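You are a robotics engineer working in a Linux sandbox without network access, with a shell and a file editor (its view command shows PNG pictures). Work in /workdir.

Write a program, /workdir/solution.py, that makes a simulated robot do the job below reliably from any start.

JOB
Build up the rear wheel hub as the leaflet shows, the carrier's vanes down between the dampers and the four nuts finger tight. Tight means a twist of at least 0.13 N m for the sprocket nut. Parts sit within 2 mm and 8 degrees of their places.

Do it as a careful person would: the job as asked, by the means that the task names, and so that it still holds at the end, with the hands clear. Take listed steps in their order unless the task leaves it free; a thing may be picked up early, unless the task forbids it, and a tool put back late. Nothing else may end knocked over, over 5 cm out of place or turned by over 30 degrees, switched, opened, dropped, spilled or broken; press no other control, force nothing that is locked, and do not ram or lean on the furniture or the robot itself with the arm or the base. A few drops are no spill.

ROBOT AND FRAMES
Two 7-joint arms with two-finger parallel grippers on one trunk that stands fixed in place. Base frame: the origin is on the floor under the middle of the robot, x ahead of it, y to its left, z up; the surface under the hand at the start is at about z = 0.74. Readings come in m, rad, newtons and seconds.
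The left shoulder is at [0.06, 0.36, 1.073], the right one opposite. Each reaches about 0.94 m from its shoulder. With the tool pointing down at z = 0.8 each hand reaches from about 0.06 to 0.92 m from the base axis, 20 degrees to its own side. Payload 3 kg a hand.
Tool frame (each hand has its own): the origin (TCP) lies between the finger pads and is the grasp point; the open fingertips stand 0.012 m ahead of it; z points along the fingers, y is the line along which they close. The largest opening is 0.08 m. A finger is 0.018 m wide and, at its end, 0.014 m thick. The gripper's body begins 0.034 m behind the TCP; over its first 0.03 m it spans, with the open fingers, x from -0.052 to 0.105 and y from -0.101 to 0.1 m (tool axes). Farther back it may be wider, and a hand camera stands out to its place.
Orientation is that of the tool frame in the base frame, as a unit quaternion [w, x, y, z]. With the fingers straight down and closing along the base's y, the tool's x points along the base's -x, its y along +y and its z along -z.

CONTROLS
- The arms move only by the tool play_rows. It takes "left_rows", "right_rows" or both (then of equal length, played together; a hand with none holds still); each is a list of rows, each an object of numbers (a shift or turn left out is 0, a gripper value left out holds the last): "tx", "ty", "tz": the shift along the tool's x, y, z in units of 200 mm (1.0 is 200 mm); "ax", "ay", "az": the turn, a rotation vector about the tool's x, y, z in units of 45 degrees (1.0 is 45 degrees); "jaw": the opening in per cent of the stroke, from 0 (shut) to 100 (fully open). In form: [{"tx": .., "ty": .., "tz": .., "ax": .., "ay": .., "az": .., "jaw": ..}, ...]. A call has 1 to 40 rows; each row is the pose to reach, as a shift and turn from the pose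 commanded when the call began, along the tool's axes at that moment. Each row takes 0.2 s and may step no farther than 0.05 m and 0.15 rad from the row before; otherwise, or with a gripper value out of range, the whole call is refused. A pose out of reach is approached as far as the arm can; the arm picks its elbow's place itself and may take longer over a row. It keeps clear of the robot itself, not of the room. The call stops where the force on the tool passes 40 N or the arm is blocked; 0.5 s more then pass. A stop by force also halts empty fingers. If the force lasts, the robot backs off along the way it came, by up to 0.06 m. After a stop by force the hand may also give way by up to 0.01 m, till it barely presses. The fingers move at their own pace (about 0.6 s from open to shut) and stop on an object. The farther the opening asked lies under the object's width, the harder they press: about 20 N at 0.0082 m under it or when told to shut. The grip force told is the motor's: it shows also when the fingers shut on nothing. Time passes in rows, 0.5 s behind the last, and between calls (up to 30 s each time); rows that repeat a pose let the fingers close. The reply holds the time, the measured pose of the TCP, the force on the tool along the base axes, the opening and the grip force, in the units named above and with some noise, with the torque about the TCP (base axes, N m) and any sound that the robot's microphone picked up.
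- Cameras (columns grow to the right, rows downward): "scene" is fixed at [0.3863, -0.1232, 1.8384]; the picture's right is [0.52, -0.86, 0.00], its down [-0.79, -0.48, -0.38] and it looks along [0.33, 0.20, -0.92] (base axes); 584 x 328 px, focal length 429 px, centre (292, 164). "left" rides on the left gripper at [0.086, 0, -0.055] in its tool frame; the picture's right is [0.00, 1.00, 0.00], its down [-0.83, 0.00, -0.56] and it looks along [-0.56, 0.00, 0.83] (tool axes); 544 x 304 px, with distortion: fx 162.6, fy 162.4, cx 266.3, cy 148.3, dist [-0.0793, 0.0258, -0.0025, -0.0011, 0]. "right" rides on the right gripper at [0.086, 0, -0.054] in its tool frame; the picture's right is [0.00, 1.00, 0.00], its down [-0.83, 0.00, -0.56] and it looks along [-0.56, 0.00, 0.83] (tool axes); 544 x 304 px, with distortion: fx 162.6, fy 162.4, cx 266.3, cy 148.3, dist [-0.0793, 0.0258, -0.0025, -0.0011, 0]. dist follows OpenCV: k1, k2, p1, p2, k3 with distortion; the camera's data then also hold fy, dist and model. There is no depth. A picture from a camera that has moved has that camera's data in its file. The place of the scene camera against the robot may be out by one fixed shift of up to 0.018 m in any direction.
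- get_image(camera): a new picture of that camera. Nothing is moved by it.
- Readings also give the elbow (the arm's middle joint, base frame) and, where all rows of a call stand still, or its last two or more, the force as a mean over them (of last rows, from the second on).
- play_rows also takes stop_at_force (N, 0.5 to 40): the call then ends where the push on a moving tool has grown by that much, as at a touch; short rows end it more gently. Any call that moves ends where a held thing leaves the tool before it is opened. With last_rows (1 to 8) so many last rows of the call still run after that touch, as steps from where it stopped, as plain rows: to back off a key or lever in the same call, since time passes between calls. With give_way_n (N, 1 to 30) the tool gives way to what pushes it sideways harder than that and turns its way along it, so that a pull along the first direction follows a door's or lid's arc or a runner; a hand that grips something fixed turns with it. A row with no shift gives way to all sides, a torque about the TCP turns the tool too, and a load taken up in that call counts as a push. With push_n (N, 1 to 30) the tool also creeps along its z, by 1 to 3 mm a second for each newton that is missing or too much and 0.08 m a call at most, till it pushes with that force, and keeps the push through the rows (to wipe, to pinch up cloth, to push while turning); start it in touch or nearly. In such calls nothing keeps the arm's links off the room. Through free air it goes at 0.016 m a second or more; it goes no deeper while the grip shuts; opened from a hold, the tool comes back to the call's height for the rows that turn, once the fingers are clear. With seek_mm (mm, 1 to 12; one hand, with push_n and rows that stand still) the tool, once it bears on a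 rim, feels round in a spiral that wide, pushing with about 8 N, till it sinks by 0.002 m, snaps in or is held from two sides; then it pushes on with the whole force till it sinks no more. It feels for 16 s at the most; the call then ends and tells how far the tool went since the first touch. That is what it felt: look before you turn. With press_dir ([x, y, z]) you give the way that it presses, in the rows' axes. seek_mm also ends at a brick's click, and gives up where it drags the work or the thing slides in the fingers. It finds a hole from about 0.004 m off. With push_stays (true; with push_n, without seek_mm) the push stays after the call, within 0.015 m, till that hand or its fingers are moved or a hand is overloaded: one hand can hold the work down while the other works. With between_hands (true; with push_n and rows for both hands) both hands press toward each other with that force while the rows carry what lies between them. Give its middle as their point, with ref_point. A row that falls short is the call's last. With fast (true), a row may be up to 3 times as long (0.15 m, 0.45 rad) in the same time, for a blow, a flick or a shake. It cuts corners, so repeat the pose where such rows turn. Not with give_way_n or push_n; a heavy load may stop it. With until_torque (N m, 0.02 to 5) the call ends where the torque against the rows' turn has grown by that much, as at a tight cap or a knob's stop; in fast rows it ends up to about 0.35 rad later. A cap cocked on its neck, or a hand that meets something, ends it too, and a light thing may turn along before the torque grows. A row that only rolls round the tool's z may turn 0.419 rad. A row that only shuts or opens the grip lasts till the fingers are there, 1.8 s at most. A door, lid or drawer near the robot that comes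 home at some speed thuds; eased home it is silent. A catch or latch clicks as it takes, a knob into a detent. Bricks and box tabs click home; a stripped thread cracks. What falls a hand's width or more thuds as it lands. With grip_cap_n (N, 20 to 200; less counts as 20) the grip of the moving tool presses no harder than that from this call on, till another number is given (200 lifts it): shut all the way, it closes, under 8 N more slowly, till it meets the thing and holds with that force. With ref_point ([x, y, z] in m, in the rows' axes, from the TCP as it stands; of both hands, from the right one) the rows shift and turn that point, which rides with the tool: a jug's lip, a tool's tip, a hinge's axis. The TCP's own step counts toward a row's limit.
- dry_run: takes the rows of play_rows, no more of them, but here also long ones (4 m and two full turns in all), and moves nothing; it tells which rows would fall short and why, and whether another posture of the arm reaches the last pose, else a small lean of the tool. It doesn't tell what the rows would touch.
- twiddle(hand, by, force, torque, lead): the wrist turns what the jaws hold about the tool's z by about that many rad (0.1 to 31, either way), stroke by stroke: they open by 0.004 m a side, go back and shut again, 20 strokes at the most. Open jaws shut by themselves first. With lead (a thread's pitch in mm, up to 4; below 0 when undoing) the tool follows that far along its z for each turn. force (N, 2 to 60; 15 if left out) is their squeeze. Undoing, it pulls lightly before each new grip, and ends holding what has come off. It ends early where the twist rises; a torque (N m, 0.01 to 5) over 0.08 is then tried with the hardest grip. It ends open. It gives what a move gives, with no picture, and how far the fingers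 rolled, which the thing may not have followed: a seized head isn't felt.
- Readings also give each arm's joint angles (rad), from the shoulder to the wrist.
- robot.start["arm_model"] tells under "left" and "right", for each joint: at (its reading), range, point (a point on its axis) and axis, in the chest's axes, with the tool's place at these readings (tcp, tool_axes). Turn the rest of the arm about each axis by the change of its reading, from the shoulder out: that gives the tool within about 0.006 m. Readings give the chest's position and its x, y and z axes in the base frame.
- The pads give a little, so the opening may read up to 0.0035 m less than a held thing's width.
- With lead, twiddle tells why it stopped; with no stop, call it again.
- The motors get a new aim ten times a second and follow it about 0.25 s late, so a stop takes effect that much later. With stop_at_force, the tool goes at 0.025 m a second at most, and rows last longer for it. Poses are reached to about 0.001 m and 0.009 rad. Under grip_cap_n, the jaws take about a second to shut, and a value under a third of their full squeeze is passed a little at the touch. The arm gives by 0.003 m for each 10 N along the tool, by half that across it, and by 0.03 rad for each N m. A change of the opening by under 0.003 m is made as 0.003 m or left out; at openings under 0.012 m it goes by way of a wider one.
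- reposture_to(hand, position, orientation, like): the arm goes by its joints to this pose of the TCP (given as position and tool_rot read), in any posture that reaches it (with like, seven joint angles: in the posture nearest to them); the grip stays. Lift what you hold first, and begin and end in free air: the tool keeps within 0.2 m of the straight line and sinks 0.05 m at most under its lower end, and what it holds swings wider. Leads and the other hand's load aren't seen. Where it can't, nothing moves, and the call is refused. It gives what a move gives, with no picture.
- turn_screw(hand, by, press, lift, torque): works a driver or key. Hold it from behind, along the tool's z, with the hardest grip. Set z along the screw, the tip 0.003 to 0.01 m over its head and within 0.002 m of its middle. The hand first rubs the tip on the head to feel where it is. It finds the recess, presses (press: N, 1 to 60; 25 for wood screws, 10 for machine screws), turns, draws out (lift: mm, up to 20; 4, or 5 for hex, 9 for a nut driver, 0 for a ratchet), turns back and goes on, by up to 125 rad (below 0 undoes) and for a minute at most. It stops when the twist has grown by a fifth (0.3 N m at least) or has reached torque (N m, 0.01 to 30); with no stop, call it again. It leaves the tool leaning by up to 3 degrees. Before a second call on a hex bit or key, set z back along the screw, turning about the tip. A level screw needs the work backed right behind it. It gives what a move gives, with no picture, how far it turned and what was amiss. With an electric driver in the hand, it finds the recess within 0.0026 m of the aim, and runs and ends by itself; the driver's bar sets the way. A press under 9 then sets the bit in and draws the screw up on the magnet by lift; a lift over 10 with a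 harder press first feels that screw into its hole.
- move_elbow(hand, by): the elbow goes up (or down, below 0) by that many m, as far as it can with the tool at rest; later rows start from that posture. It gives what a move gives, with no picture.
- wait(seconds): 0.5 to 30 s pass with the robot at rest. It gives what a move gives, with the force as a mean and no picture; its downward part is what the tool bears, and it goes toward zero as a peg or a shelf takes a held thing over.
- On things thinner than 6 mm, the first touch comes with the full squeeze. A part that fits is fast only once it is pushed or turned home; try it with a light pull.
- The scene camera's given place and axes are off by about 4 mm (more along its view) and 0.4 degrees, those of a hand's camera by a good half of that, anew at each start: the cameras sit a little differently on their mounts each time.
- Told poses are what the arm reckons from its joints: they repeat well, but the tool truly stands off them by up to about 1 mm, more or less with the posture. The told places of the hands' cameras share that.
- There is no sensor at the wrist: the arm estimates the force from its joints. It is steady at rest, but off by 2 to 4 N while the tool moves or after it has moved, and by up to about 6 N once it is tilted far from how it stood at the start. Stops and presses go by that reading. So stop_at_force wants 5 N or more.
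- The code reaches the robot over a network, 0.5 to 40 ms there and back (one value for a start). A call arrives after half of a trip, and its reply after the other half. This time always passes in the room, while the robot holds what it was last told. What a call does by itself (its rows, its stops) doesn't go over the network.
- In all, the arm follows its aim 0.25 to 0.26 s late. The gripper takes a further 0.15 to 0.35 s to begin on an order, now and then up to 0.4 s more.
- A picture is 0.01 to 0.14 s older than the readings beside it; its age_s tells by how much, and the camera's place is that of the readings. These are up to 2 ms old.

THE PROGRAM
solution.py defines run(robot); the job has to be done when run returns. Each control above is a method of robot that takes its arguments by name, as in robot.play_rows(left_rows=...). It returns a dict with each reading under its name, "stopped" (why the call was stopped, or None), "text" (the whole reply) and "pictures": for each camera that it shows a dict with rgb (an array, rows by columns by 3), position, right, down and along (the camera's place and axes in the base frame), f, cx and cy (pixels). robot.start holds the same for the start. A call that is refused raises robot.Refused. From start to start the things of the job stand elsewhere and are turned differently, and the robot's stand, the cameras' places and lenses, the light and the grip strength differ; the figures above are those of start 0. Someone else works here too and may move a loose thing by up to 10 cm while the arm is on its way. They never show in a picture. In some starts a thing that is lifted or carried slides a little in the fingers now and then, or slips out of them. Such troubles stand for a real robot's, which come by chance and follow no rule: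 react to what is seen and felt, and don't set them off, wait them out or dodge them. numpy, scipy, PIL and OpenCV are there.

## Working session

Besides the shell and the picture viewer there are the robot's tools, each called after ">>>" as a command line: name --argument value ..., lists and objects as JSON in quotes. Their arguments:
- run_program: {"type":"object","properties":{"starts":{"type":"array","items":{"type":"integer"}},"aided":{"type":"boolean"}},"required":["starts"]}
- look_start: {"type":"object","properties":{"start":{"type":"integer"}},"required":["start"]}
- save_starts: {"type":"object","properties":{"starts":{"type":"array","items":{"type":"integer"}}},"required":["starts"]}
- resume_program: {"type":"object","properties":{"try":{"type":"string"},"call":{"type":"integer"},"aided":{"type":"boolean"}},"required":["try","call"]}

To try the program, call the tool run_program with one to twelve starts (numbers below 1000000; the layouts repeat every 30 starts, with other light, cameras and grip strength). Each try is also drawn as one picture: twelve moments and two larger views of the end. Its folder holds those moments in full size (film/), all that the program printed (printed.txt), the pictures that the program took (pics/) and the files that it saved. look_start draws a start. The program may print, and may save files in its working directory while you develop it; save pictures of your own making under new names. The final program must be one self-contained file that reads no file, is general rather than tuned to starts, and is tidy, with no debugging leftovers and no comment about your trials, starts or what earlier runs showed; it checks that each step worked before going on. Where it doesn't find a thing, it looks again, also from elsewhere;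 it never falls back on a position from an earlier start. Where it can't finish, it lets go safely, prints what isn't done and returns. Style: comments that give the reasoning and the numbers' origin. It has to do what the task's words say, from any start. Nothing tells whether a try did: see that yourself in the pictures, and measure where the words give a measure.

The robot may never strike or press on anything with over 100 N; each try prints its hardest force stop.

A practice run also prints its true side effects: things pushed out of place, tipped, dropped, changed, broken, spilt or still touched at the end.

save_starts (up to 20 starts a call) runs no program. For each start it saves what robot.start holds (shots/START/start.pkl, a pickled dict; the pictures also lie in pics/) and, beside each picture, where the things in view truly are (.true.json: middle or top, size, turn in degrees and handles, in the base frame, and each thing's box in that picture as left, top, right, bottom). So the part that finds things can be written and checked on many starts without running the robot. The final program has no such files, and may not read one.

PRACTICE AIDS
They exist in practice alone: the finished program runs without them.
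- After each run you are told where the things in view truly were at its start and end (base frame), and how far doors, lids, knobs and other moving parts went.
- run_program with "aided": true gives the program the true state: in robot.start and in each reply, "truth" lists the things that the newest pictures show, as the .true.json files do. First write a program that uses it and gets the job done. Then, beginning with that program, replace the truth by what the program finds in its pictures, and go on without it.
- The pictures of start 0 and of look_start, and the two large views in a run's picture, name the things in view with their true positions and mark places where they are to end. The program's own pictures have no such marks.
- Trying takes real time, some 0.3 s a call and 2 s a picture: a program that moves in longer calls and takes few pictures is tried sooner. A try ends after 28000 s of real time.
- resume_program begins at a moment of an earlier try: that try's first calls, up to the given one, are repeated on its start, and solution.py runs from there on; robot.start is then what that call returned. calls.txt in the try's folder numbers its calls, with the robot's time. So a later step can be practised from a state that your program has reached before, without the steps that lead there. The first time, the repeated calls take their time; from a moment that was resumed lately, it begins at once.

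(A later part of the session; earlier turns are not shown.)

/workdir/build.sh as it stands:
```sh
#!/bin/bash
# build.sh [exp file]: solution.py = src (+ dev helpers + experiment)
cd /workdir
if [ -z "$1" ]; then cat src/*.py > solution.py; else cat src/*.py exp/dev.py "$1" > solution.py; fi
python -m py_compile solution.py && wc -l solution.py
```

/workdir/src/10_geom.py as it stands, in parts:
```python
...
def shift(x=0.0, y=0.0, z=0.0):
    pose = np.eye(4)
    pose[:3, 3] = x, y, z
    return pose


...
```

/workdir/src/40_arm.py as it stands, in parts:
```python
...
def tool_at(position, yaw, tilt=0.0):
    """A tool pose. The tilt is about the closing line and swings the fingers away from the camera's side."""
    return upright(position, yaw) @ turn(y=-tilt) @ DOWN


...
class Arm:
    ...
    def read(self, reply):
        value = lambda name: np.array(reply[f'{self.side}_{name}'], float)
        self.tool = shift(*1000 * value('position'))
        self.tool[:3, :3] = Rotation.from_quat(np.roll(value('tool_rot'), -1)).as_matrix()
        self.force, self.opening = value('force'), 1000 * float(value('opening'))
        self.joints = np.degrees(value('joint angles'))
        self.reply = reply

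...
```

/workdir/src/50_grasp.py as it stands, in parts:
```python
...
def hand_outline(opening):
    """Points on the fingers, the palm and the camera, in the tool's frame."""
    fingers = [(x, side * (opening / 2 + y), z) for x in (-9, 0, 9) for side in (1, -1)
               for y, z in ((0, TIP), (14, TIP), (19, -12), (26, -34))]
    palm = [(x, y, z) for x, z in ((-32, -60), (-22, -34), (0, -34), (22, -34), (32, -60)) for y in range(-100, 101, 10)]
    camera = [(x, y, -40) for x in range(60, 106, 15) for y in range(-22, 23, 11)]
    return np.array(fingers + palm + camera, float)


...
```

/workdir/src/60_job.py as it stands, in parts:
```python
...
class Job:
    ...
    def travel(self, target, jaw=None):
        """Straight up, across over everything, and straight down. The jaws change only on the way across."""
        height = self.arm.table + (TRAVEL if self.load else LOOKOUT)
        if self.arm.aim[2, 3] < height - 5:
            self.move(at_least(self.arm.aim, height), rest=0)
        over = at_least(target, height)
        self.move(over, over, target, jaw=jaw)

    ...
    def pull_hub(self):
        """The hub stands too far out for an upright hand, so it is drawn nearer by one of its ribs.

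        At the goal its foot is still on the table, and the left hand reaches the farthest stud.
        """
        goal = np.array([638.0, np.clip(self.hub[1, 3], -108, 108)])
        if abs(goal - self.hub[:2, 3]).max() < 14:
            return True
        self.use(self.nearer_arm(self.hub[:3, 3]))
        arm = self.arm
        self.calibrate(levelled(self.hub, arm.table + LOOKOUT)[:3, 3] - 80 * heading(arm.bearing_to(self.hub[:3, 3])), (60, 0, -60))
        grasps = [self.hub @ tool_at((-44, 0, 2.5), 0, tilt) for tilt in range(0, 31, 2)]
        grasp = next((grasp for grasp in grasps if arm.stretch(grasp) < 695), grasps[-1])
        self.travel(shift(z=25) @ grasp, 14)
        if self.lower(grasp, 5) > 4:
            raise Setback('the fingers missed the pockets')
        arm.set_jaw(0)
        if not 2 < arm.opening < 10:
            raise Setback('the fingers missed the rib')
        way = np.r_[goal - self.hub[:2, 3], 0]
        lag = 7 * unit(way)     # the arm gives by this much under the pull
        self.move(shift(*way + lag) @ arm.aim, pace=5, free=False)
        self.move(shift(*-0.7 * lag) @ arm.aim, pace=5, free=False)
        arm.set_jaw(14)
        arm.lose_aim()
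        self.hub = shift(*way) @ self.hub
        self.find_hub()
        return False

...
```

>>> run_program --starts '[0,5,6,20]' --aided true

```text
start 0: the program ran to its end; ended at 144 s after 83 calls; force stops 0; side effects: none; picture: runs/023_start0/film.png
truly, at the start (base frame, m): rear wheel hub middle [0.833, 0.059, 0.803], turned -89.0 degrees; wheel bearing middle [0.635, -0.308, 0.751], turned -4.0 degrees; rubber damper middle [0.627, 0.447, 0.756], turned 0.0 degrees; rubber damper middle [0.627, 0.379, 0.756], turned -6.0 degrees; rubber damper middle [0.627, 0.311, 0.756], turned 7.0 degrees; rubber damper middle [0.627, 0.243, 0.756], turned -2.0 degrees; rubber damper middle [0.695, 0.447, 0.756], turned 0.0 degrees; rubber damper middle [0.695, 0.379, 0.756], turned -6.0 degrees; rubber damper middle [0.695, 0.311, 0.756], turned 7.0 degrees; rubber damper middle [0.695, 0.243, 0.756], turned -2.0 degrees; sprocket carrier middle [0.676, -0.152, 0.767], turned -90.0 degrees; gold sprocket middle [0.805, -0.284, 0.767], turned -90.0 degrees; steel washer middle [0.825, 0.435, 0.753], turned -90.0 degrees; steel washer middle [0.825, 0.375, 0.753], turned -90.0 degrees; steel washer middle [0.825, 0.315, 0.753], turned -90.0 degrees; steel washer middle [0.825, 0.255, 0.753], turned -90.0 degrees
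truly, at the end (base frame, m): rear wheel hub middle [0.833, 0.059, 0.803], turned -89.0 degrees; wheel bearing middle [0.635, -0.308, 0.751], turned -4.0 degrees; rubber damper middle [0.627, 0.447, 0.756], turned 0.0 degrees; rubber damper middle [0.627, 0.379, 0.756], turned -6.0 degrees; rubber damper middle [0.627, 0.311, 0.756], turned 7.0 degrees; rubber damper middle [0.627, 0.243, 0.756], turned -2.0 degrees; rubber damper middle [0.695, 0.447, 0.756], turned 0.0 degrees; rubber damper middle [0.695, 0.379, 0.756], turned -6.0 degrees; rubber damper middle [0.695, 0.311, 0.756], turned 7.0 degrees; rubber damper middle [0.695, 0.243, 0.756], turned -2.0 degrees; sprocket carrier middle [0.676, -0.152, 0.767], turned -90.0 degrees; gold sprocket middle [0.805, -0.284, 0.767], turned -90.0 degrees; steel washer middle [0.825, 0.435, 0.753], turned -90.0 degrees; steel washer middle [0.825, 0.375, 0.753], turned -90.0 degrees; steel washer middle [0.825, 0.315, 0.753], turned -90.0 degrees; steel washer middle [0.825, 0.255, 0.753], turned -90.0 degrees
Trying again to bring the hub within reach: the fingers missed the pockets
Trying again to bring the hub within reach: the fingers missed the pockets
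Trying again to bring the hub within reach: the fingers missed the pockets
Trying again to bring the hub within reach: the fingers missed the pockets
Trying again to bring the hub within reach: the fingers missed the pockets
Trying again to bring the hub within reach: the fingers missed the pockets
Stopped: could not bring the hub within reach
Not fitted: 1 x bearing, 8 x damper, 1 x carrier, 1 x sprocket, 4 x washer, 4 x nut, 1 x collar
real 95 s, sim 144 s, 83 calls, 25 looks

start 5: the program ran to its end; ended at 138 s after 82 calls; force stops 0; side effects: none; picture: runs/023_start5/film.png
truly, at the start (base frame, m): rear wheel hub middle [0.836, -0.136, 0.803], turned -87.0 degrees; wheel bearing middle [0.64, -0.49, 0.751], turned -90.0 degrees; rubber damper middle [0.655, 0.257, 0.756], turned -4.0 degrees; rubber damper middle [0.649, 0.189, 0.756], turned -10.0 degrees; rubber damper middle [0.644, 0.122, 0.756], turned 3.0 degrees; rubber damper middle [0.644, 0.037, 0.756], turned 160.0 degrees; rubber damper middle [0.722, 0.252, 0.756], turned -4.0 degrees; rubber damper middle [0.717, 0.184, 0.756], turned -10.0 degrees; rubber damper middle [0.712, 0.116, 0.756], turned 3.0 degrees; rubber damper middle [0.707, 0.049, 0.756], turned -6.0 degrees; sprocket carrier middle [0.656, -0.336, 0.767], turned -90.0 degrees; gold sprocket middle [0.786, -0.467, 0.767], turned -90.0 degrees; blue axle collar middle [0.82, -0.31, 0.751], turned -90.0 degrees; sprocket nut middle [0.789, 0.235, 0.749], turned -94.0 degrees; sprocket nut middle [0.788, 0.157, 0.749], turned -130.0 degrees; sprocket nut middle [0.78, 0.115, 0.749], turned -94.0 degrees
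truly, at the end (base frame, m): rear wheel hub middle [0.836, -0.136, 0.803], turned -87.0 degrees; wheel bearing middle [0.64, -0.49, 0.751], turned -90.0 degrees; rubber damper middle [0.655, 0.257, 0.756], turned -4.0 degrees; rubber damper middle [0.649, 0.189, 0.756], turned -10.0 degrees; rubber damper middle [0.644, 0.122, 0.756], turned 3.0 degrees; rubber damper middle [0.644, 0.037, 0.756], turned 160.0 degrees; rubber damper middle [0.722, 0.252, 0.756], turned -4.0 degrees; rubber damper middle [0.717, 0.184, 0.756], turned -10.0 degrees; rubber damper middle [0.712, 0.116, 0.756], turned 3.0 degrees; rubber damper middle [0.707, 0.049, 0.756], turned -6.0 degrees; sprocket carrier middle [0.656, -0.336, 0.767], turned -90.0 degrees; gold sprocket middle [0.786, -0.467, 0.767], turned -90.0 degrees; steel washer middle [0.851, 0.23, 0.753], turned -94.0 degrees; steel washer middle [0.847, 0.17, 0.753], turned -94.0 degrees; steel washer middle [0.842, 0.11, 0.753], turned -94.0 degrees; steel washer middle [0.837, 0.051, 0.753], turned -94.0 degrees
Trying again to bring the hub within reach: the fingers missed the pockets
Trying again to bring the hub within reach: the fingers missed the pockets
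Trying again to bring the hub within reach: the fingers missed the pockets
Trying again to bring the hub within reach: the fingers missed the pockets
Trying again to bring the hub within reach: the fingers missed the pockets
Trying again to bring the hub within reach: the fingers missed the pockets
Stopped: could not bring the hub within reach
Not fitted: 1 x bearing, 8 x damper, 1 x carrier, 1 x sprocket, 4 x washer, 4 x nut, 1 x collar
real 97 s, sim 138 s, 82 calls, 25 looks

start 6: the program ran to its end; ended at 148 s after 83 calls; force stops 0; side effects: none; picture: runs/023_start6/film.png
truly, at the start (base frame, m): rear wheel hub middle [0.832, -0.036, 0.803], turned -84.0 degrees; wheel bearing middle [0.625, -0.368, 0.751], turned -172.0 degrees; rubber damper middle [0.624, 0.326, 0.756], turned 5.0 degrees; rubber damper middle [0.629, 0.259, 0.756], turned -1.0 degrees; rubber damper middle [0.635, 0.191, 0.756], turned 12.0 degrees; rubber damper middle [0.64, 0.123, 0.756], turned 3.0 degrees; rubber damper middle [0.692, 0.332, 0.756], turned 5.0 degrees; rubber damper middle [0.697, 0.264, 0.756], turned -1.0 degrees; rubber damper middle [0.703, 0.196, 0.756], turned 12.0 degrees; rubber damper middle [0.708, 0.129, 0.756], turned 3.0 degrees; sprocket carrier middle [0.672, -0.249, 0.767], turned -94.0 degrees; gold sprocket middle [0.792, -0.39, 0.767], turned -94.0 degrees; steel washer middle [0.822, 0.33, 0.753], turned -85.0 degrees; steel washer middle [0.827, 0.271, 0.753], turned -85.0 degrees; steel washer middle [0.832, 0.211, 0.753], turned -85.0 degrees; steel washer middle [0.837, 0.151, 0.753], turned -85.0 degrees
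truly, at the end (base frame, m): rear wheel hub middle [0.71, -0.04, 0.803], turned -85.0 degrees; wheel bearing middle [0.625, -0.368, 0.751], turned -172.0 degrees; rubber damper middle [0.624, 0.326, 0.756], turned 5.0 degrees; rubber damper middle [0.629, 0.259, 0.756], turned -1.0 degrees; rubber damper middle [0.635, 0.191, 0.756], turned 12.0 degrees; rubber damper middle [0.64, 0.123, 0.756], turned 3.0 degrees; rubber damper middle [0.692, 0.332, 0.756], turned 5.0 degrees; rubber damper middle [0.697, 0.264, 0.756], turned -1.0 degrees; rubber damper middle [0.703, 0.196, 0.756], turned 12.0 degrees; rubber damper middle [0.708, 0.129, 0.756], turned 3.0 degrees; sprocket carrier middle [0.672, -0.249, 0.767], turned -94.0 degrees; gold sprocket middle [0.792, -0.39, 0.767], turned -94.0 degrees; steel washer middle [0.822, 0.33, 0.753], turned -85.0 degrees; steel washer middle [0.827, 0.271, 0.753], turned -85.0 degrees; steel washer middle [0.832, 0.211, 0.753], turned -85.0 degrees; steel washer middle [0.837, 0.151, 0.753], turned -85.0 degrees
Trying again to bring the hub within reach: stopped in row 30 (right hand): the held thing left the tool; the commanded pose is now the measured one
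Trying again to bring the hub within reach: the fingers missed the pockets
Trying again to bring the hub within reach: the fingers missed the pockets
Trying again to bring the hub within reach: the fingers missed the pockets
Trying again to bring the hub within reach: the fingers missed the pockets
Trying again to bring the hub within reach: the fingers missed the pockets
Stopped: could not bring the hub within reach
Not fitted: 1 x bearing, 8 x damper, 1 x carrier, 1 x sprocket, 4 x washer, 4 x nut, 1 x collar
real 104 s, sim 148 s, 83 calls, 25 looks

start 20: the program ran to its end; ended at 163 s after 88 calls; force stops 0; side effects: none; picture: runs/023_start20/film.png
truly, at the start (base frame, m): rear wheel hub middle [0.839, -0.103, 0.803], turned -94.0 degrees; wheel bearing middle [0.632, -0.533, 0.751], turned -93.0 degrees; rubber damper middle [0.627, 0.247, 0.756], turned 0.0 degrees; rubber damper middle [0.627, 0.179, 0.756], turned -6.0 degrees; rubber damper middle [0.627, 0.111, 0.756], turned 7.0 degrees; rubber damper middle [0.627, 0.043, 0.756], turned -2.0 degrees; rubber damper middle [0.695, 0.247, 0.756], turned 0.0 degrees; rubber damper middle [0.695, 0.179, 0.756], turned -6.0 degrees; rubber damper middle [0.695, 0.111, 0.756], turned 7.0 degrees; rubber damper middle [0.695, 0.043, 0.756], turned -2.0 degrees; sprocket carrier middle [0.656, -0.336, 0.767], turned -90.0 degrees; gold sprocket middle [0.786, -0.467, 0.767], turned -90.0 degrees; steel washer middle [0.825, 0.235, 0.753], turned -90.0 degrees; steel washer middle [0.825, 0.175, 0.753], turned -90.0 degrees; steel washer middle [0.825, 0.115, 0.753], turned -90.0 degrees; steel washer middle [0.825, 0.055, 0.753], turned -90.0 degrees
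truly, at the end (base frame, m): rear wheel hub middle [0.839, -0.103, 0.803], turned -94.0 degrees; wheel bearing middle [0.632, -0.533, 0.751], turned -93.0 degrees; rubber damper middle [0.627, 0.247, 0.756], turned 0.0 degrees; rubber damper middle [0.627, 0.179, 0.756], turned -6.0 degrees; rubber damper middle [0.627, 0.111, 0.756], turned 7.0 degrees; rubber damper middle [0.627, 0.043, 0.756], turned -2.0 degrees; rubber damper middle [0.695, 0.247, 0.756], turned 0.0 degrees; rubber damper middle [0.695, 0.179, 0.756], turned -6.0 degrees; rubber damper middle [0.695, 0.111, 0.756], turned 7.0 degrees; rubber damper middle [0.695, 0.043, 0.756], turned -2.0 degrees; sprocket carrier middle [0.656, -0.336, 0.767], turned -90.0 degrees; gold sprocket middle [0.786, -0.467, 0.767], turned -90.0 degrees; steel washer middle [0.825, 0.235, 0.753], turned -90.0 degrees; steel washer middle [0.825, 0.175, 0.753], turned -90.0 degrees; steel washer middle [0.825, 0.115, 0.753], turned -90.0 degrees; steel washer middle [0.825, 0.055, 0.753], turned -90.0 degrees
Trying again to bring the hub within reach: the fingers missed the pockets
Trying again to bring the hub within reach: the fingers missed the pockets
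Trying again to bring the hub within reach: the fingers missed the pockets
Trying again to bring the hub within reach: the fingers missed the pockets
Trying again to bring the hub within reach: the fingers missed the pockets
Trying again to bring the hub within reach: the fingers missed the pockets
Stopped: could not bring the hub within reach
Not fitted: 1 x bearing, 8 x damper, 1 x carrier, 1 x sprocket, 4 x washer, 4 x nut, 1 x collar
real 123 s, sim 163 s, 88 calls, 28 looks
```

```bash
cd /workdir; head -42 runs/023_start0/trace.txt | cut -c1-190; grep -n "lower ->" -B2 runs/023_start{5,20}/trace.txt | cut -c1-170 | head -12; grep -n "held thing" -B8 -A3 runs/023_start6/trace.txt | cut -c1-170 | head -14
```

```text
  l c1 t2.4 n9 [600.  480.  949.6] y-0.1 err [ 0.   0.  -0.4] F [ 0.2 -0.2  0.2] op 79.9/0   
  r c2 t5.1 n11 [ 7.398e+02 -2.000e-01  9.015e+02] y-0.0 err [-0.2 -0.2 -0.5] F [ 0.4 -0.6  0.7] op 79.9/0   
 look 0 look_from call 3
   fit#0 hub find [0] [834.24  60.16 810.89] yaw 1.90 lean [-0.37 -0.11] q 0.72
  r c4 t10.2 n16 [ 599.7 -479.9  950.5] y-0.0 err [-0.3  0.1  0.5] F [0.  1.  1.5] op 79.9/0   
  l c5 t13.6 n14 [760.8  89.5 902. ] y39.0 err [1.2 0.4 0. ] F [-1.1  0.  -0.6] op 79.9/0   
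 look 1 calibrate call 6
  l c7 t16.4 n11 [759.6  89.6 902.2] y-21.3 err [-0.   0.5  0.2] F [ 0.2 -0.3 -0.4] op 79.9/0   
 look 2 calibrate call 8
  l c9 t19.1 n11 [759.1  89.5 902. ] y-81.0 err [-0.5  0.4  0. ] F [ 0.6  0.5 -0.6] op 79.9/0   
 look 3 calibrate call 10
   fit#1 hub <genexpr> [2] [830.57  57.68 807.84] yaw 1.00 lean [ 0.42 -0.09] q 0.86
   fit#2 hub <genexpr> [3] [830.9   59.07 807.98] yaw 1.22 lean [ 0.23 -0.33] q 0.84
   fit#3 hub calibrate [1] [832.33  56.63 808.  ] yaw 0.94 lean [0.12 0.27] q 0.80
   fit#4 hub calibrate [2] [830.57  57.68 807.84] yaw 1.00 lean [ 0.42 -0.09] q 0.86
   fit#5 hub calibrate [3] [830.9   59.07 807.98] yaw 1.22 lean [ 0.23 -0.33] q 0.84
  l c11 t24.3 n15 [788.2  57.4 836.4] y1.2 err [-0. -0.  0.] F [ 0.  -0.6 -0.5] op 14.0/0   
  l c12 t26.4 n7 [789.2  56.9 816.8] y1.1 err [ 1.  -0.5  5.4] F [-0.5 -1.   0.7] op 14.0/0 {'stop_at_force': 7} stopped in row 7 (left hand): the force on the tool changed by as much as was
  l c13 t27.6 n3 [789.6  56.8 816.9] y1.1 err [ 1.4 -0.6  5.5] F [-0.4 -1.1  0.1] op 14.0/0 {'stop_at_force': 7} stopped in row 3 (left hand): the force on the tool changed by as much as was
   lower -> 5.52
>>> Trying again to bring the hub within reach: the fingers missed the pockets
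  l c14 t28.8 n1 [789.6  56.8 816.9] y1.1 err [-0.  0.  0.] F [-0.3 -1.2  0.1] op 24.0/0   
  l c15 t30.1 n4 [790.2  56.4 901.8] y1.1 err [ 0.6 -0.4 -0.2] F [ 1.3  0.3 -1. ] op 24.0/0   
  l c16 t31.4 n4 [780.   62.1 902.4] y-0.1 err [-0.8  0.   0.4] F [-0.3 -0.5 -0.6] op 79.9/0   
 look 4 look_from call 17
   fit#6 hub find [4] [832.13  58.19 808.99] yaw 1.07 lean [-0.13 -0.01] q 0.77
  l c18 t35.1 n8 [757.9  87.  902.3] y38.8 err [ 0.3 -0.3  0.3] F [ 0.3 -0.5 -0.3] op 79.9/0   
 look 5 calibrate call 19
  l c20 t37.9 n11 [758.1  87.4 902.2] y-21.0 err [0.5 0.1 0.2] F [1.  0.3 1. ] op 79.9/0   
 look 6 calibrate call 21
  l c22 t40.7 n11 [757.4  87.4 901.9] y-81.2 err [-0.2  0.1 -0.1] F [ 0.2 -0.6  0.3] op 79.9/0   
 look 7 calibrate call 23
   fit#7 hub <genexpr> [6] [832.23  58.14 809.14] yaw 0.92 lean [ 0.07 -0.05] q 0.86
   fit#8 hub <genexpr> [7] [832.38  57.83 809.05] yaw 1.23 lean [ 0.06 -0.01] q 0.83
   fit#9 hub calibrate [5] [832.04  58.1  808.79] yaw 1.00 lean [-0.2  -0.04] q 0.80
   fit#10 hub calibrate [6] [832.23  58.14 809.14] yaw 0.92 lean [ 0.07 -0.05] q 0.86
   fit#11 hub calibrate [7] [832.38  57.83 809.05] yaw 1.23 lean [ 0.06 -0.01] q 0.83
  l c24 t45.9 n15 [787.6  57.  836.4] y0.8 err [-0.5  0.  -0.1] F [ 0.9 -0.1  0.3] op 13.8/0   
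  l c25 t47.6 n6 [788.9  56.5 817.3] y0.8 err [ 0.8 -0.5  5.8] F [-0.4 -1.   2.3] op 13.8/0 {'stop_at_force': 7} stopped in row 6 (left hand): the force on the tool changed by as much as was
  l c26 t48.9 n3 [789.2  56.4 817. ] y0.8 err [ 1.1 -0.6  5.5] F [-0.2 -0.9  2.2] op 13.8/0 {'stop_at_force': 7} stopped in row 3 (left hand): the force on the tool changed by as much as was
   lower -> 5.53
>>> Trying again to bring the hub within reach: the fingers missed the pockets
runs/023_start5/trace.txt-17-  r c11 t23.5 n6 [ 792.7 -138.   821. ] y2.3 err [ 0.5  0.2 10.4] F [-2.5 -1.6  0.2] op 13.5/0 {'stop_at_force': 7} stopped in row 5 (right h
runs/023_start5/trace.txt-18-  r c12 t24.6 n4 [ 792.5 -138.1  820.8] y2.2 err [ 0.3  0.1 10.2] F [ 1.  -2.6  0.9] op 13.5/0 {'stop_at_force': 7} stopped in row 3 (right h
runs/023_start5/trace.txt:19:   lower -> 10.18
--
runs/023_start5/trace.txt-38-  r c24 t44.6 n6 [ 792.6 -138.7  820.8] y2.6 err [ 0.4 -0.2 10. ] F [ 0.9 -3.3  0.7] op 13.9/0 {'stop_at_force': 7} stopped in row 5 (right h
runs/023_start5/trace.txt-39-  r c25 t45.7 n3 [ 792.6 -138.4  820.9] y2.4 err [ 0.4  0.1 10.1] F [-1.  -2.1  1.3] op 13.9/0 {'stop_at_force': 7} stopped in row 2 (right h
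runs/023_start5/trace.txt:40:   lower -> 10.13
--
runs/023_start5/trace.txt-59-  r c37 t65.6 n7 [ 792.2 -137.6  821.1] y2.6 err [0.1 0.5 9.9] F [ 0.5 -1.2  0.9] op 13.9/0 {'stop_at_force': 7} stopped in row 6 (right hand
runs/023_start5/trace.txt-60-  r c38 t66.6 n3 [ 792.5 -137.4  821. ] y2.6 err [0.4 0.7 9.8] F [ 0.  -1.8 -0.5] op 13.9/0 {'stop_at_force': 7} stopped in row 2 (right hand
runs/023_start5/trace.txt:61:   lower -> 9.77
--
12-   fit#2 hub <genexpr> [3] [832.22 -38.03 810.6 ] yaw 6.44 lean [-0.24  0.14] q 0.74
13-   fit#3 hub calibrate [1] [828.11 -35.12 810.15] yaw 6.47 lean [ 0.32 -0.19] q 0.78
14-   fit#4 hub calibrate [2] [829.33 -37.8  810.22] yaw 6.48 lean [-0.16  0.43] q 0.73
15-   fit#5 hub calibrate [3] [832.22 -38.03 810.6 ] yaw 6.44 lean [-0.24  0.14] q 0.74
16-  r c10 t19.5 n14 [787.6 -40.8 838. ] y6.7 err [ 0.3 -0.4 -0.4] F [ 0.4  1.4 -1.5] op 14.3/0   
17-  r c11 t21.2 n6 [788.1 -40.4 816.6] y6.7 err [ 0.8 -0.   3.2] F [-0.7 -0.9  4.1] op 14.3/0 {'stop_at_force': 7}  
18-   lower -> 3.24
19-  r c12 t22.3 n1 [788.2 -39.9 816.5] y6.4 err [0.6 0.5 2.2] F [0.4 0.7 3.7] op 7.1/42   
20:  r c13 t29.2 n40 [646.3 -42.  819.7] y6.4 err [53.9 -0.2  5.4] F [ 0.3  0.6 -0.3] op 0.0/29  stopped in row 30 (right hand): the held thing left the tool; the command
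21:>>> Trying again to bring the hub within reach: stopped in row 30 (right hand): the held thing left the tool; the commanded pose is now the measured one
22-  r c14 t30.3 n1 [646.3 -42.  819.7] y6.4 err [0. 0. 0.] F [ 0.1  0.5 -0.9] op 9.9/0   
23-  r c15 t31.6 n4 [646.2 -42.6 902.2] y6.4 err [-0.1 -0.6  0.2] F [-0.8  0.8 -1.6] op 9.9/0   
24-  r c16 t33.6 n7 [771.5 -43.2 901.9] y-0.1 err [-0.2  0.3 -0.1] F [-0.1  0.5 -0.2] op 79.7/0   
```

```bash
cd /workdir; python - <<'EOF'
s=open('src/60_job.py').read()
old=s[s.index("        grasps = [self.hub @ tool_at((-44"):s.index("        self.travel(shift(z=25) @ grasp, 14)")]
s=s.replace(old,"""        # The fingertips go into the pockets on both sides of the rib. The lean keeps the palm off the axle.
        grasp = self.hub @ tool_at((-46, 0, -0.5), 0, 20)
""")
open('src/60_job.py','w').write(s)
s=open('src/50_grasp.py').read()
s=s.replace("""    camera = [(x, y, -40)""","""    bulge = [(x, y, -45) for x in (-42, -52) for y in range(-30, 31, 10)]
    camera = [(x, y, -40)""").replace("fingers + palm + camera","fingers + palm + bulge + camera")
open('src/50_grasp.py','w').write(s)
EOF
./build.sh exp/none.py
```

```text
1318 solution.py
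```

>>> run_program --starts '[0,5,6,20]' --aided true

```text
start 0: the program ran to its end; ended at 793 s after 457 calls; force stops 0; side effects: none; picture: runs/024_start0/film.png
truly, at the start (base frame, m): rear wheel hub middle [0.833, 0.059, 0.803], turned -89.0 degrees; wheel bearing middle [0.635, -0.308, 0.751], turned -4.0 degrees; rubber damper middle [0.627, 0.447, 0.756], turned 0.0 degrees; rubber damper middle [0.627, 0.379, 0.756], turned -6.0 degrees; rubber damper middle [0.627, 0.311, 0.756], turned 7.0 degrees; rubber damper middle [0.627, 0.243, 0.756], turned -2.0 degrees; rubber damper middle [0.695, 0.447, 0.756], turned 0.0 degrees; rubber damper middle [0.695, 0.379, 0.756], turned -6.0 degrees; rubber damper middle [0.695, 0.311, 0.756], turned 7.0 degrees; rubber damper middle [0.695, 0.243, 0.756], turned -2.0 degrees; sprocket carrier middle [0.676, -0.152, 0.767], turned -90.0 degrees; gold sprocket middle [0.805, -0.284, 0.767], turned -90.0 degrees; steel washer middle [0.825, 0.435, 0.753], turned -90.0 degrees; steel washer middle [0.825, 0.375, 0.753], turned -90.0 degrees; steel washer middle [0.825, 0.315, 0.753], turned -90.0 degrees; steel washer middle [0.825, 0.255, 0.753], turned -90.0 degrees
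truly, at the end (base frame, m): rear wheel hub middle [0.646, 0.061, 0.803], turned -89.0 degrees; rubber damper middle [0.664, 0.022, 0.804], turned -66.0 degrees; rubber damper middle [0.631, 0.02, 0.804], turned -111.0 degrees; rubber damper middle [0.628, 0.102, 0.804], turned 114.0 degrees; sprocket carrier middle [0.647, 0.061, 0.823], turned -89.0 degrees; gold sprocket middle [0.805, -0.283, 0.767], turned -90.0 degrees; steel washer middle [0.825, 0.435, 0.753], turned -90.0 degrees; steel washer middle [0.825, 0.375, 0.753], turned -90.0 degrees; steel washer middle [0.825, 0.315, 0.753], turned -90.0 degrees; steel washer middle [0.825, 0.255, 0.753], turned -90.0 degrees; blue axle collar middle [0.912, -0.254, 0.747], turned -160.0 degrees; sprocket nut middle [0.763, 0.435, 0.749], turned -90.0 degrees; sprocket nut middle [0.763, 0.375, 0.749], turned -90.0 degrees; sprocket nut middle [0.77, 0.333, 0.749], turned 0.0 degrees; sprocket nut middle [0.752, 0.267, 0.749], turned 17.0 degrees; green damper tray middle [0.725, 0.345, 0.747], turned -90.0 degrees
Trying again to fit a carrier: the carrier does not go in
Trying again to fit a sprocket: the hub is not seen clearly
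Trying again to fit a sprocket: the sprocket is out of reach
Stopped: no sprocket is to be found
Not fitted: 1 x sprocket, 4 x washer, 4 x nut, 1 x collar
real 667 s, sim 793 s, 457 calls, 115 looks

start 5: the program ran to its end; ended at 516 s after 350 calls; force stops 0; side effects: none; picture: runs/024_start5/film.png
truly, at the start (base frame, m): rear wheel hub middle [0.836, -0.136, 0.803], turned -87.0 degrees; wheel bearing middle [0.64, -0.49, 0.751], turned -90.0 degrees; rubber damper middle [0.655, 0.257, 0.756], turned -4.0 degrees; rubber damper middle [0.649, 0.189, 0.756], turned -10.0 degrees; rubber damper middle [0.644, 0.122, 0.756], turned 3.0 degrees; rubber damper middle [0.644, 0.037, 0.756], turned 160.0 degrees; rubber damper middle [0.722, 0.252, 0.756], turned -4.0 degrees; rubber damper middle [0.717, 0.184, 0.756], turned -10.0 degrees; rubber damper middle [0.712, 0.116, 0.756], turned 3.0 degrees; rubber damper middle [0.707, 0.049, 0.756], turned -6.0 degrees; sprocket carrier middle [0.656, -0.336, 0.767], turned -90.0 degrees; gold sprocket middle [0.786, -0.467, 0.767], turned -90.0 degrees; blue axle collar middle [0.82, -0.31, 0.751], turned -90.0 degrees; sprocket nut middle [0.789, 0.235, 0.749], turned -94.0 degrees; sprocket nut middle [0.788, 0.157, 0.749], turned -130.0 degrees; sprocket nut middle [0.78, 0.115, 0.749], turned -94.0 degrees
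truly, at the end (base frame, m): rear wheel hub middle [0.64, -0.111, 0.803], turned -88.0 degrees; wheel bearing middle [0.64, -0.111, 0.807], turned -28.0 degrees; rubber damper middle [0.654, 0.258, 0.756], turned -2.0 degrees; rubber damper middle [0.649, 0.19, 0.756], turned -8.0 degrees; rubber damper middle [0.643, 0.121, 0.756], turned 1.0 degrees; rubber damper middle [0.644, 0.037, 0.756], turned 160.0 degrees; rubber damper middle [0.722, 0.252, 0.756], turned -2.0 degrees; rubber damper middle [0.716, 0.184, 0.756], turned -8.0 degrees; rubber damper middle [0.71, 0.116, 0.756], turned 0.0 degrees; rubber damper middle [0.681, -0.093, 0.804], turned 24.0 degrees; sprocket carrier middle [0.656, -0.336, 0.767], turned -90.0 degrees; gold sprocket middle [0.786, -0.467, 0.767], turned -90.0 degrees; steel washer middle [0.851, 0.23, 0.753], turned -94.0 degrees; steel washer middle [0.847, 0.17, 0.753], turned -94.0 degrees; steel washer middle [0.842, 0.11, 0.753], turned -94.0 degrees; steel washer middle [0.837, 0.051, 0.753], turned -94.0 degrees
Trying again to fit a damper: the damper does not go in
Trying again to fit a damper: the damper does not go in
Trying again to fit a damper: the damper does not go in
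Trying again to fit a damper: the damper does not go in
Trying again to fit a damper: the damper does not go in
Trying again to fit a damper: the damper does not go in
Stopped: could not fit a damper
Not fitted: 7 x damper, 1 x carrier, 1 x sprocket, 4 x washer, 4 x nut, 1 x collar
real 373 s, sim 516 s, 350 calls, 62 looks

start 6: the program ran to its end; ended at 240 s after 110 calls; force stops 0; side effects: none; picture: runs/024_start6/film.png
truly, at the start (base frame, m): rear wheel hub middle [0.832, -0.036, 0.803], turned -84.0 degrees; wheel bearing middle [0.625, -0.368, 0.751], turned -172.0 degrees; rubber damper middle [0.624, 0.326, 0.756], turned 5.0 degrees; rubber damper middle [0.629, 0.259, 0.756], turned -1.0 degrees; rubber damper middle [0.635, 0.191, 0.756], turned 12.0 degrees; rubber damper middle [0.64, 0.123, 0.756], turned 3.0 degrees; rubber damper middle [0.692, 0.332, 0.756], turned 5.0 degrees; rubber damper middle [0.697, 0.264, 0.756], turned -1.0 degrees; rubber damper middle [0.703, 0.196, 0.756], turned 12.0 degrees; rubber damper middle [0.708, 0.129, 0.756], turned 3.0 degrees; sprocket carrier middle [0.672, -0.249, 0.767], turned -94.0 degrees; gold sprocket middle [0.792, -0.39, 0.767], turned -94.0 degrees; steel washer middle [0.822, 0.33, 0.753], turned -85.0 degrees; steel washer middle [0.827, 0.271, 0.753], turned -85.0 degrees; steel washer middle [0.832, 0.211, 0.753], turned -85.0 degrees; steel washer middle [0.837, 0.151, 0.753], turned -85.0 degrees
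truly, at the end (base frame, m): rear wheel hub middle [0.643, -0.04, 0.803], turned -84.0 degrees; wheel bearing middle [0.625, -0.368, 0.751], turned -172.0 degrees; rubber damper middle [0.624, 0.326, 0.756], turned 5.0 degrees; rubber damper middle [0.629, 0.259, 0.756], turned -1.0 degrees; rubber damper middle [0.635, 0.191, 0.756], turned 12.0 degrees; rubber damper middle [0.64, 0.123, 0.756], turned 3.0 degrees; rubber damper middle [0.692, 0.332, 0.756], turned 5.0 degrees; rubber damper middle [0.697, 0.264, 0.756], turned -1.0 degrees; rubber damper middle [0.703, 0.196, 0.756], turned 12.0 degrees; rubber damper middle [0.708, 0.129, 0.756], turned 3.0 degrees; sprocket carrier middle [0.672, -0.249, 0.767], turned -94.0 degrees; gold sprocket middle [0.792, -0.39, 0.767], turned -94.0 degrees; steel washer middle [0.822, 0.33, 0.753], turned -85.0 degrees; steel washer middle [0.827, 0.271, 0.753], turned -85.0 degrees; steel washer middle [0.832, 0.211, 0.753], turned -85.0 degrees; steel washer middle [0.837, 0.151, 0.753], turned -85.0 degrees
Trying again to gauge the hub: the hub is not where it was
Trying again to gauge the hub: the hub is not where it was
Trying again to gauge the hub: the hub is not where it was
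Trying again to gauge the hub: the hub is not where it was
Trying again to gauge the hub: the hub is not where it was
Trying again to gauge the hub: the hub is not where it was
Stopped: could not gauge the hub
Not fitted: 1 x bearing, 8 x damper, 1 x carrier, 1 x sprocket, 4 x washer, 4 x nut, 1 x collar
real 130 s, sim 240 s, 110 calls, 35 looks

start 20: the program ran to its end; ended at 733 s after 205 calls; force stops 1, the hardest at 40 N; side effects: none; picture: runs/024_start20/film.png
truly, at the start (base frame, m): rear wheel hub middle [0.839, -0.103, 0.803], turned -94.0 degrees; wheel bearing middle [0.632, -0.533, 0.751], turned -93.0 degrees; rubber damper middle [0.627, 0.247, 0.756], turned 0.0 degrees; rubber damper middle [0.627, 0.179, 0.756], turned -6.0 degrees; rubber damper middle [0.627, 0.111, 0.756], turned 7.0 degrees; rubber damper middle [0.627, 0.043, 0.756], turned -2.0 degrees; rubber damper middle [0.695, 0.247, 0.756], turned 0.0 degrees; rubber damper middle [0.695, 0.179, 0.756], turned -6.0 degrees; rubber damper middle [0.695, 0.111, 0.756], turned 7.0 degrees; rubber damper middle [0.695, 0.043, 0.756], turned -2.0 degrees; sprocket carrier middle [0.656, -0.336, 0.767], turned -90.0 degrees; gold sprocket middle [0.786, -0.467, 0.767], turned -90.0 degrees; steel washer middle [0.825, 0.235, 0.753], turned -90.0 degrees; steel washer middle [0.825, 0.175, 0.753], turned -90.0 degrees; steel washer middle [0.825, 0.115, 0.753], turned -90.0 degrees; steel washer middle [0.825, 0.055, 0.753], turned -90.0 degrees
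truly, at the end (base frame, m): rear wheel hub middle [0.644, -0.111, 0.803], turned -112.0 degrees; wheel bearing middle [0.632, -0.533, 0.751], turned -93.0 degrees; rubber damper middle [0.627, 0.247, 0.756], turned 0.0 degrees; rubber damper middle [0.627, 0.179, 0.756], turned -6.0 degrees; rubber damper middle [0.627, 0.111, 0.756], turned 7.0 degrees; rubber damper middle [0.627, 0.043, 0.756], turned -2.0 degrees; rubber damper middle [0.695, 0.247, 0.756], turned 0.0 degrees; rubber damper middle [0.695, 0.179, 0.756], turned -6.0 degrees; rubber damper middle [0.695, 0.111, 0.756], turned 7.0 degrees; rubber damper middle [0.695, 0.043, 0.756], turned -2.0 degrees; sprocket carrier middle [0.656, -0.336, 0.767], turned -90.0 degrees; gold sprocket middle [0.786, -0.467, 0.767], turned -90.0 degrees; steel washer middle [0.825, 0.235, 0.753], turned -90.0 degrees; steel washer middle [0.825, 0.175, 0.753], turned -90.0 degrees; steel washer middle [0.825, 0.115, 0.753], turned -90.0 degrees; steel washer middle [0.825, 0.055, 0.753], turned -90.0 degrees
Trying again to bring the hub within reach: stopped in row 33 (right hand): the held thing left the tool; the commanded pose is now the measured one
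Trying again to bring the hub within reach: the fingers missed the rib
Trying again to bring the hub within reach: stopped in row 13 (right hand): the held thing left the tool; the commanded pose is now the measured one
Trying again to fit a bearing: the fingers met something by the bearing
Trying again to fit a bearing: the fingers met something by the bearing
Trying again to fit a bearing: the fingers met something by the bearing
Stopped: no bearing is to be found
Not fitted: 1 x bearing, 8 x damper, 1 x carrier, 1 x sprocket, 4 x washer, 4 x nut, 1 x collar
real 778 s, sim 733 s, 205 calls, 74 looks
```

```bash
cd /workdir; ls; wc -l src/*.py exp/dev.py; cat build.sh; cat src/10_geom.py
```

```text
__pycache__
build.sh
dev
exp
pics
runs
shots
solution.py
src
start0
tmp
   88 src/10_geom.py
  201 src/20_shapes.py
  204 src/30_vision.py
  171 src/40_arm.py
   75 src/50_grasp.py
  499 src/60_job.py
   79 exp/dev.py
 1317 total
#!/bin/bash
# build.sh [exp file]: solution.py = src (+ dev helpers + experiment)
cd /workdir
if [ -z "$1" ]; then cat src/*.py > solution.py; else cat src/*.py exp/dev.py "$1" > solution.py; fi
python -m py_compile solution.py && wc -l solution.py
import copy
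import math
from dataclasses import dataclass

import cv2
import numpy as np
from scipy.spatial.transform import Rotation

# All lengths are in mm and all angles in degrees; poses are 4 x 4 matrices.

UP = np.array([0.0, 0.0, 1.0])


# ---------------------------------------------------------------- poses

def shift(x=0.0, y=0.0, z=0.0):
    pose = np.eye(4)
    pose[:3, 3] = x, y, z
    return pose


def turn(x=0.0, y=0.0, z=0.0):
    """The pose that turns by this rotation vector."""
    pose = np.eye(4)
    pose[:3, :3] = Rotation.from_rotvec([x, y, z], degrees=True).as_matrix()
    return pose


def upright(position, yaw=0.0):
    return shift(*position) @ turn(z=yaw)


def inverse(pose):
    return np.linalg.inv(pose)


def carry(pose, points):
    return np.asarray(points, float) @ pose[:3, :3].T + pose[:3, 3]


def rotation_vector(pose):
    return Rotation.from_matrix(pose[:3, :3]).as_rotvec(degrees=True)


def yaw_of(pose):
    return math.degrees(math.atan2(pose[1, 0] - pose[0, 1], pose[0, 0] + pose[1, 1]))


def lean_of(pose):
    return math.degrees(math.acos(np.clip(pose[2, 2], -1, 1)))


def levelled(pose, height=None):
    """The pose without its lean, and at this height if one is given."""
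    return upright((*pose[:2, 3], pose[2, 3] if height is None else height), yaw_of(pose))


def at_least(pose, height):
    return shift(z=max(0.0, height - pose[2, 3])) @ pose


def nudged(pose, step):
    """The pose shifted by step[:3] and turned about its own origin by step[3:]."""
    out = turn(*step[3:]) @ pose
    out[:3, 3] = pose[:3, 3] + step[:3]
    return out


def difference(pose, other):
    """The step that nudges the other pose onto this one."""
    return np.r_[pose[:3, 3] - other[:3, 3], rotation_vector(pose @ inverse(other))]


def wrapped(angle, period=360.0):
    return (angle + period / 2) % period - period / 2


def heading(angle):
    return np.array([math.cos(math.radians(angle)), math.sin(math.radians(angle)), 0.0])


def apart(a, b):
    """Level distance between two poses."""
    return float(np.linalg.norm(a[:2, 3] - b[:2, 3]))


def unit(v):
    return v / (np.linalg.norm(v, axis=-1, keepdims=True) + 1e-12)
```

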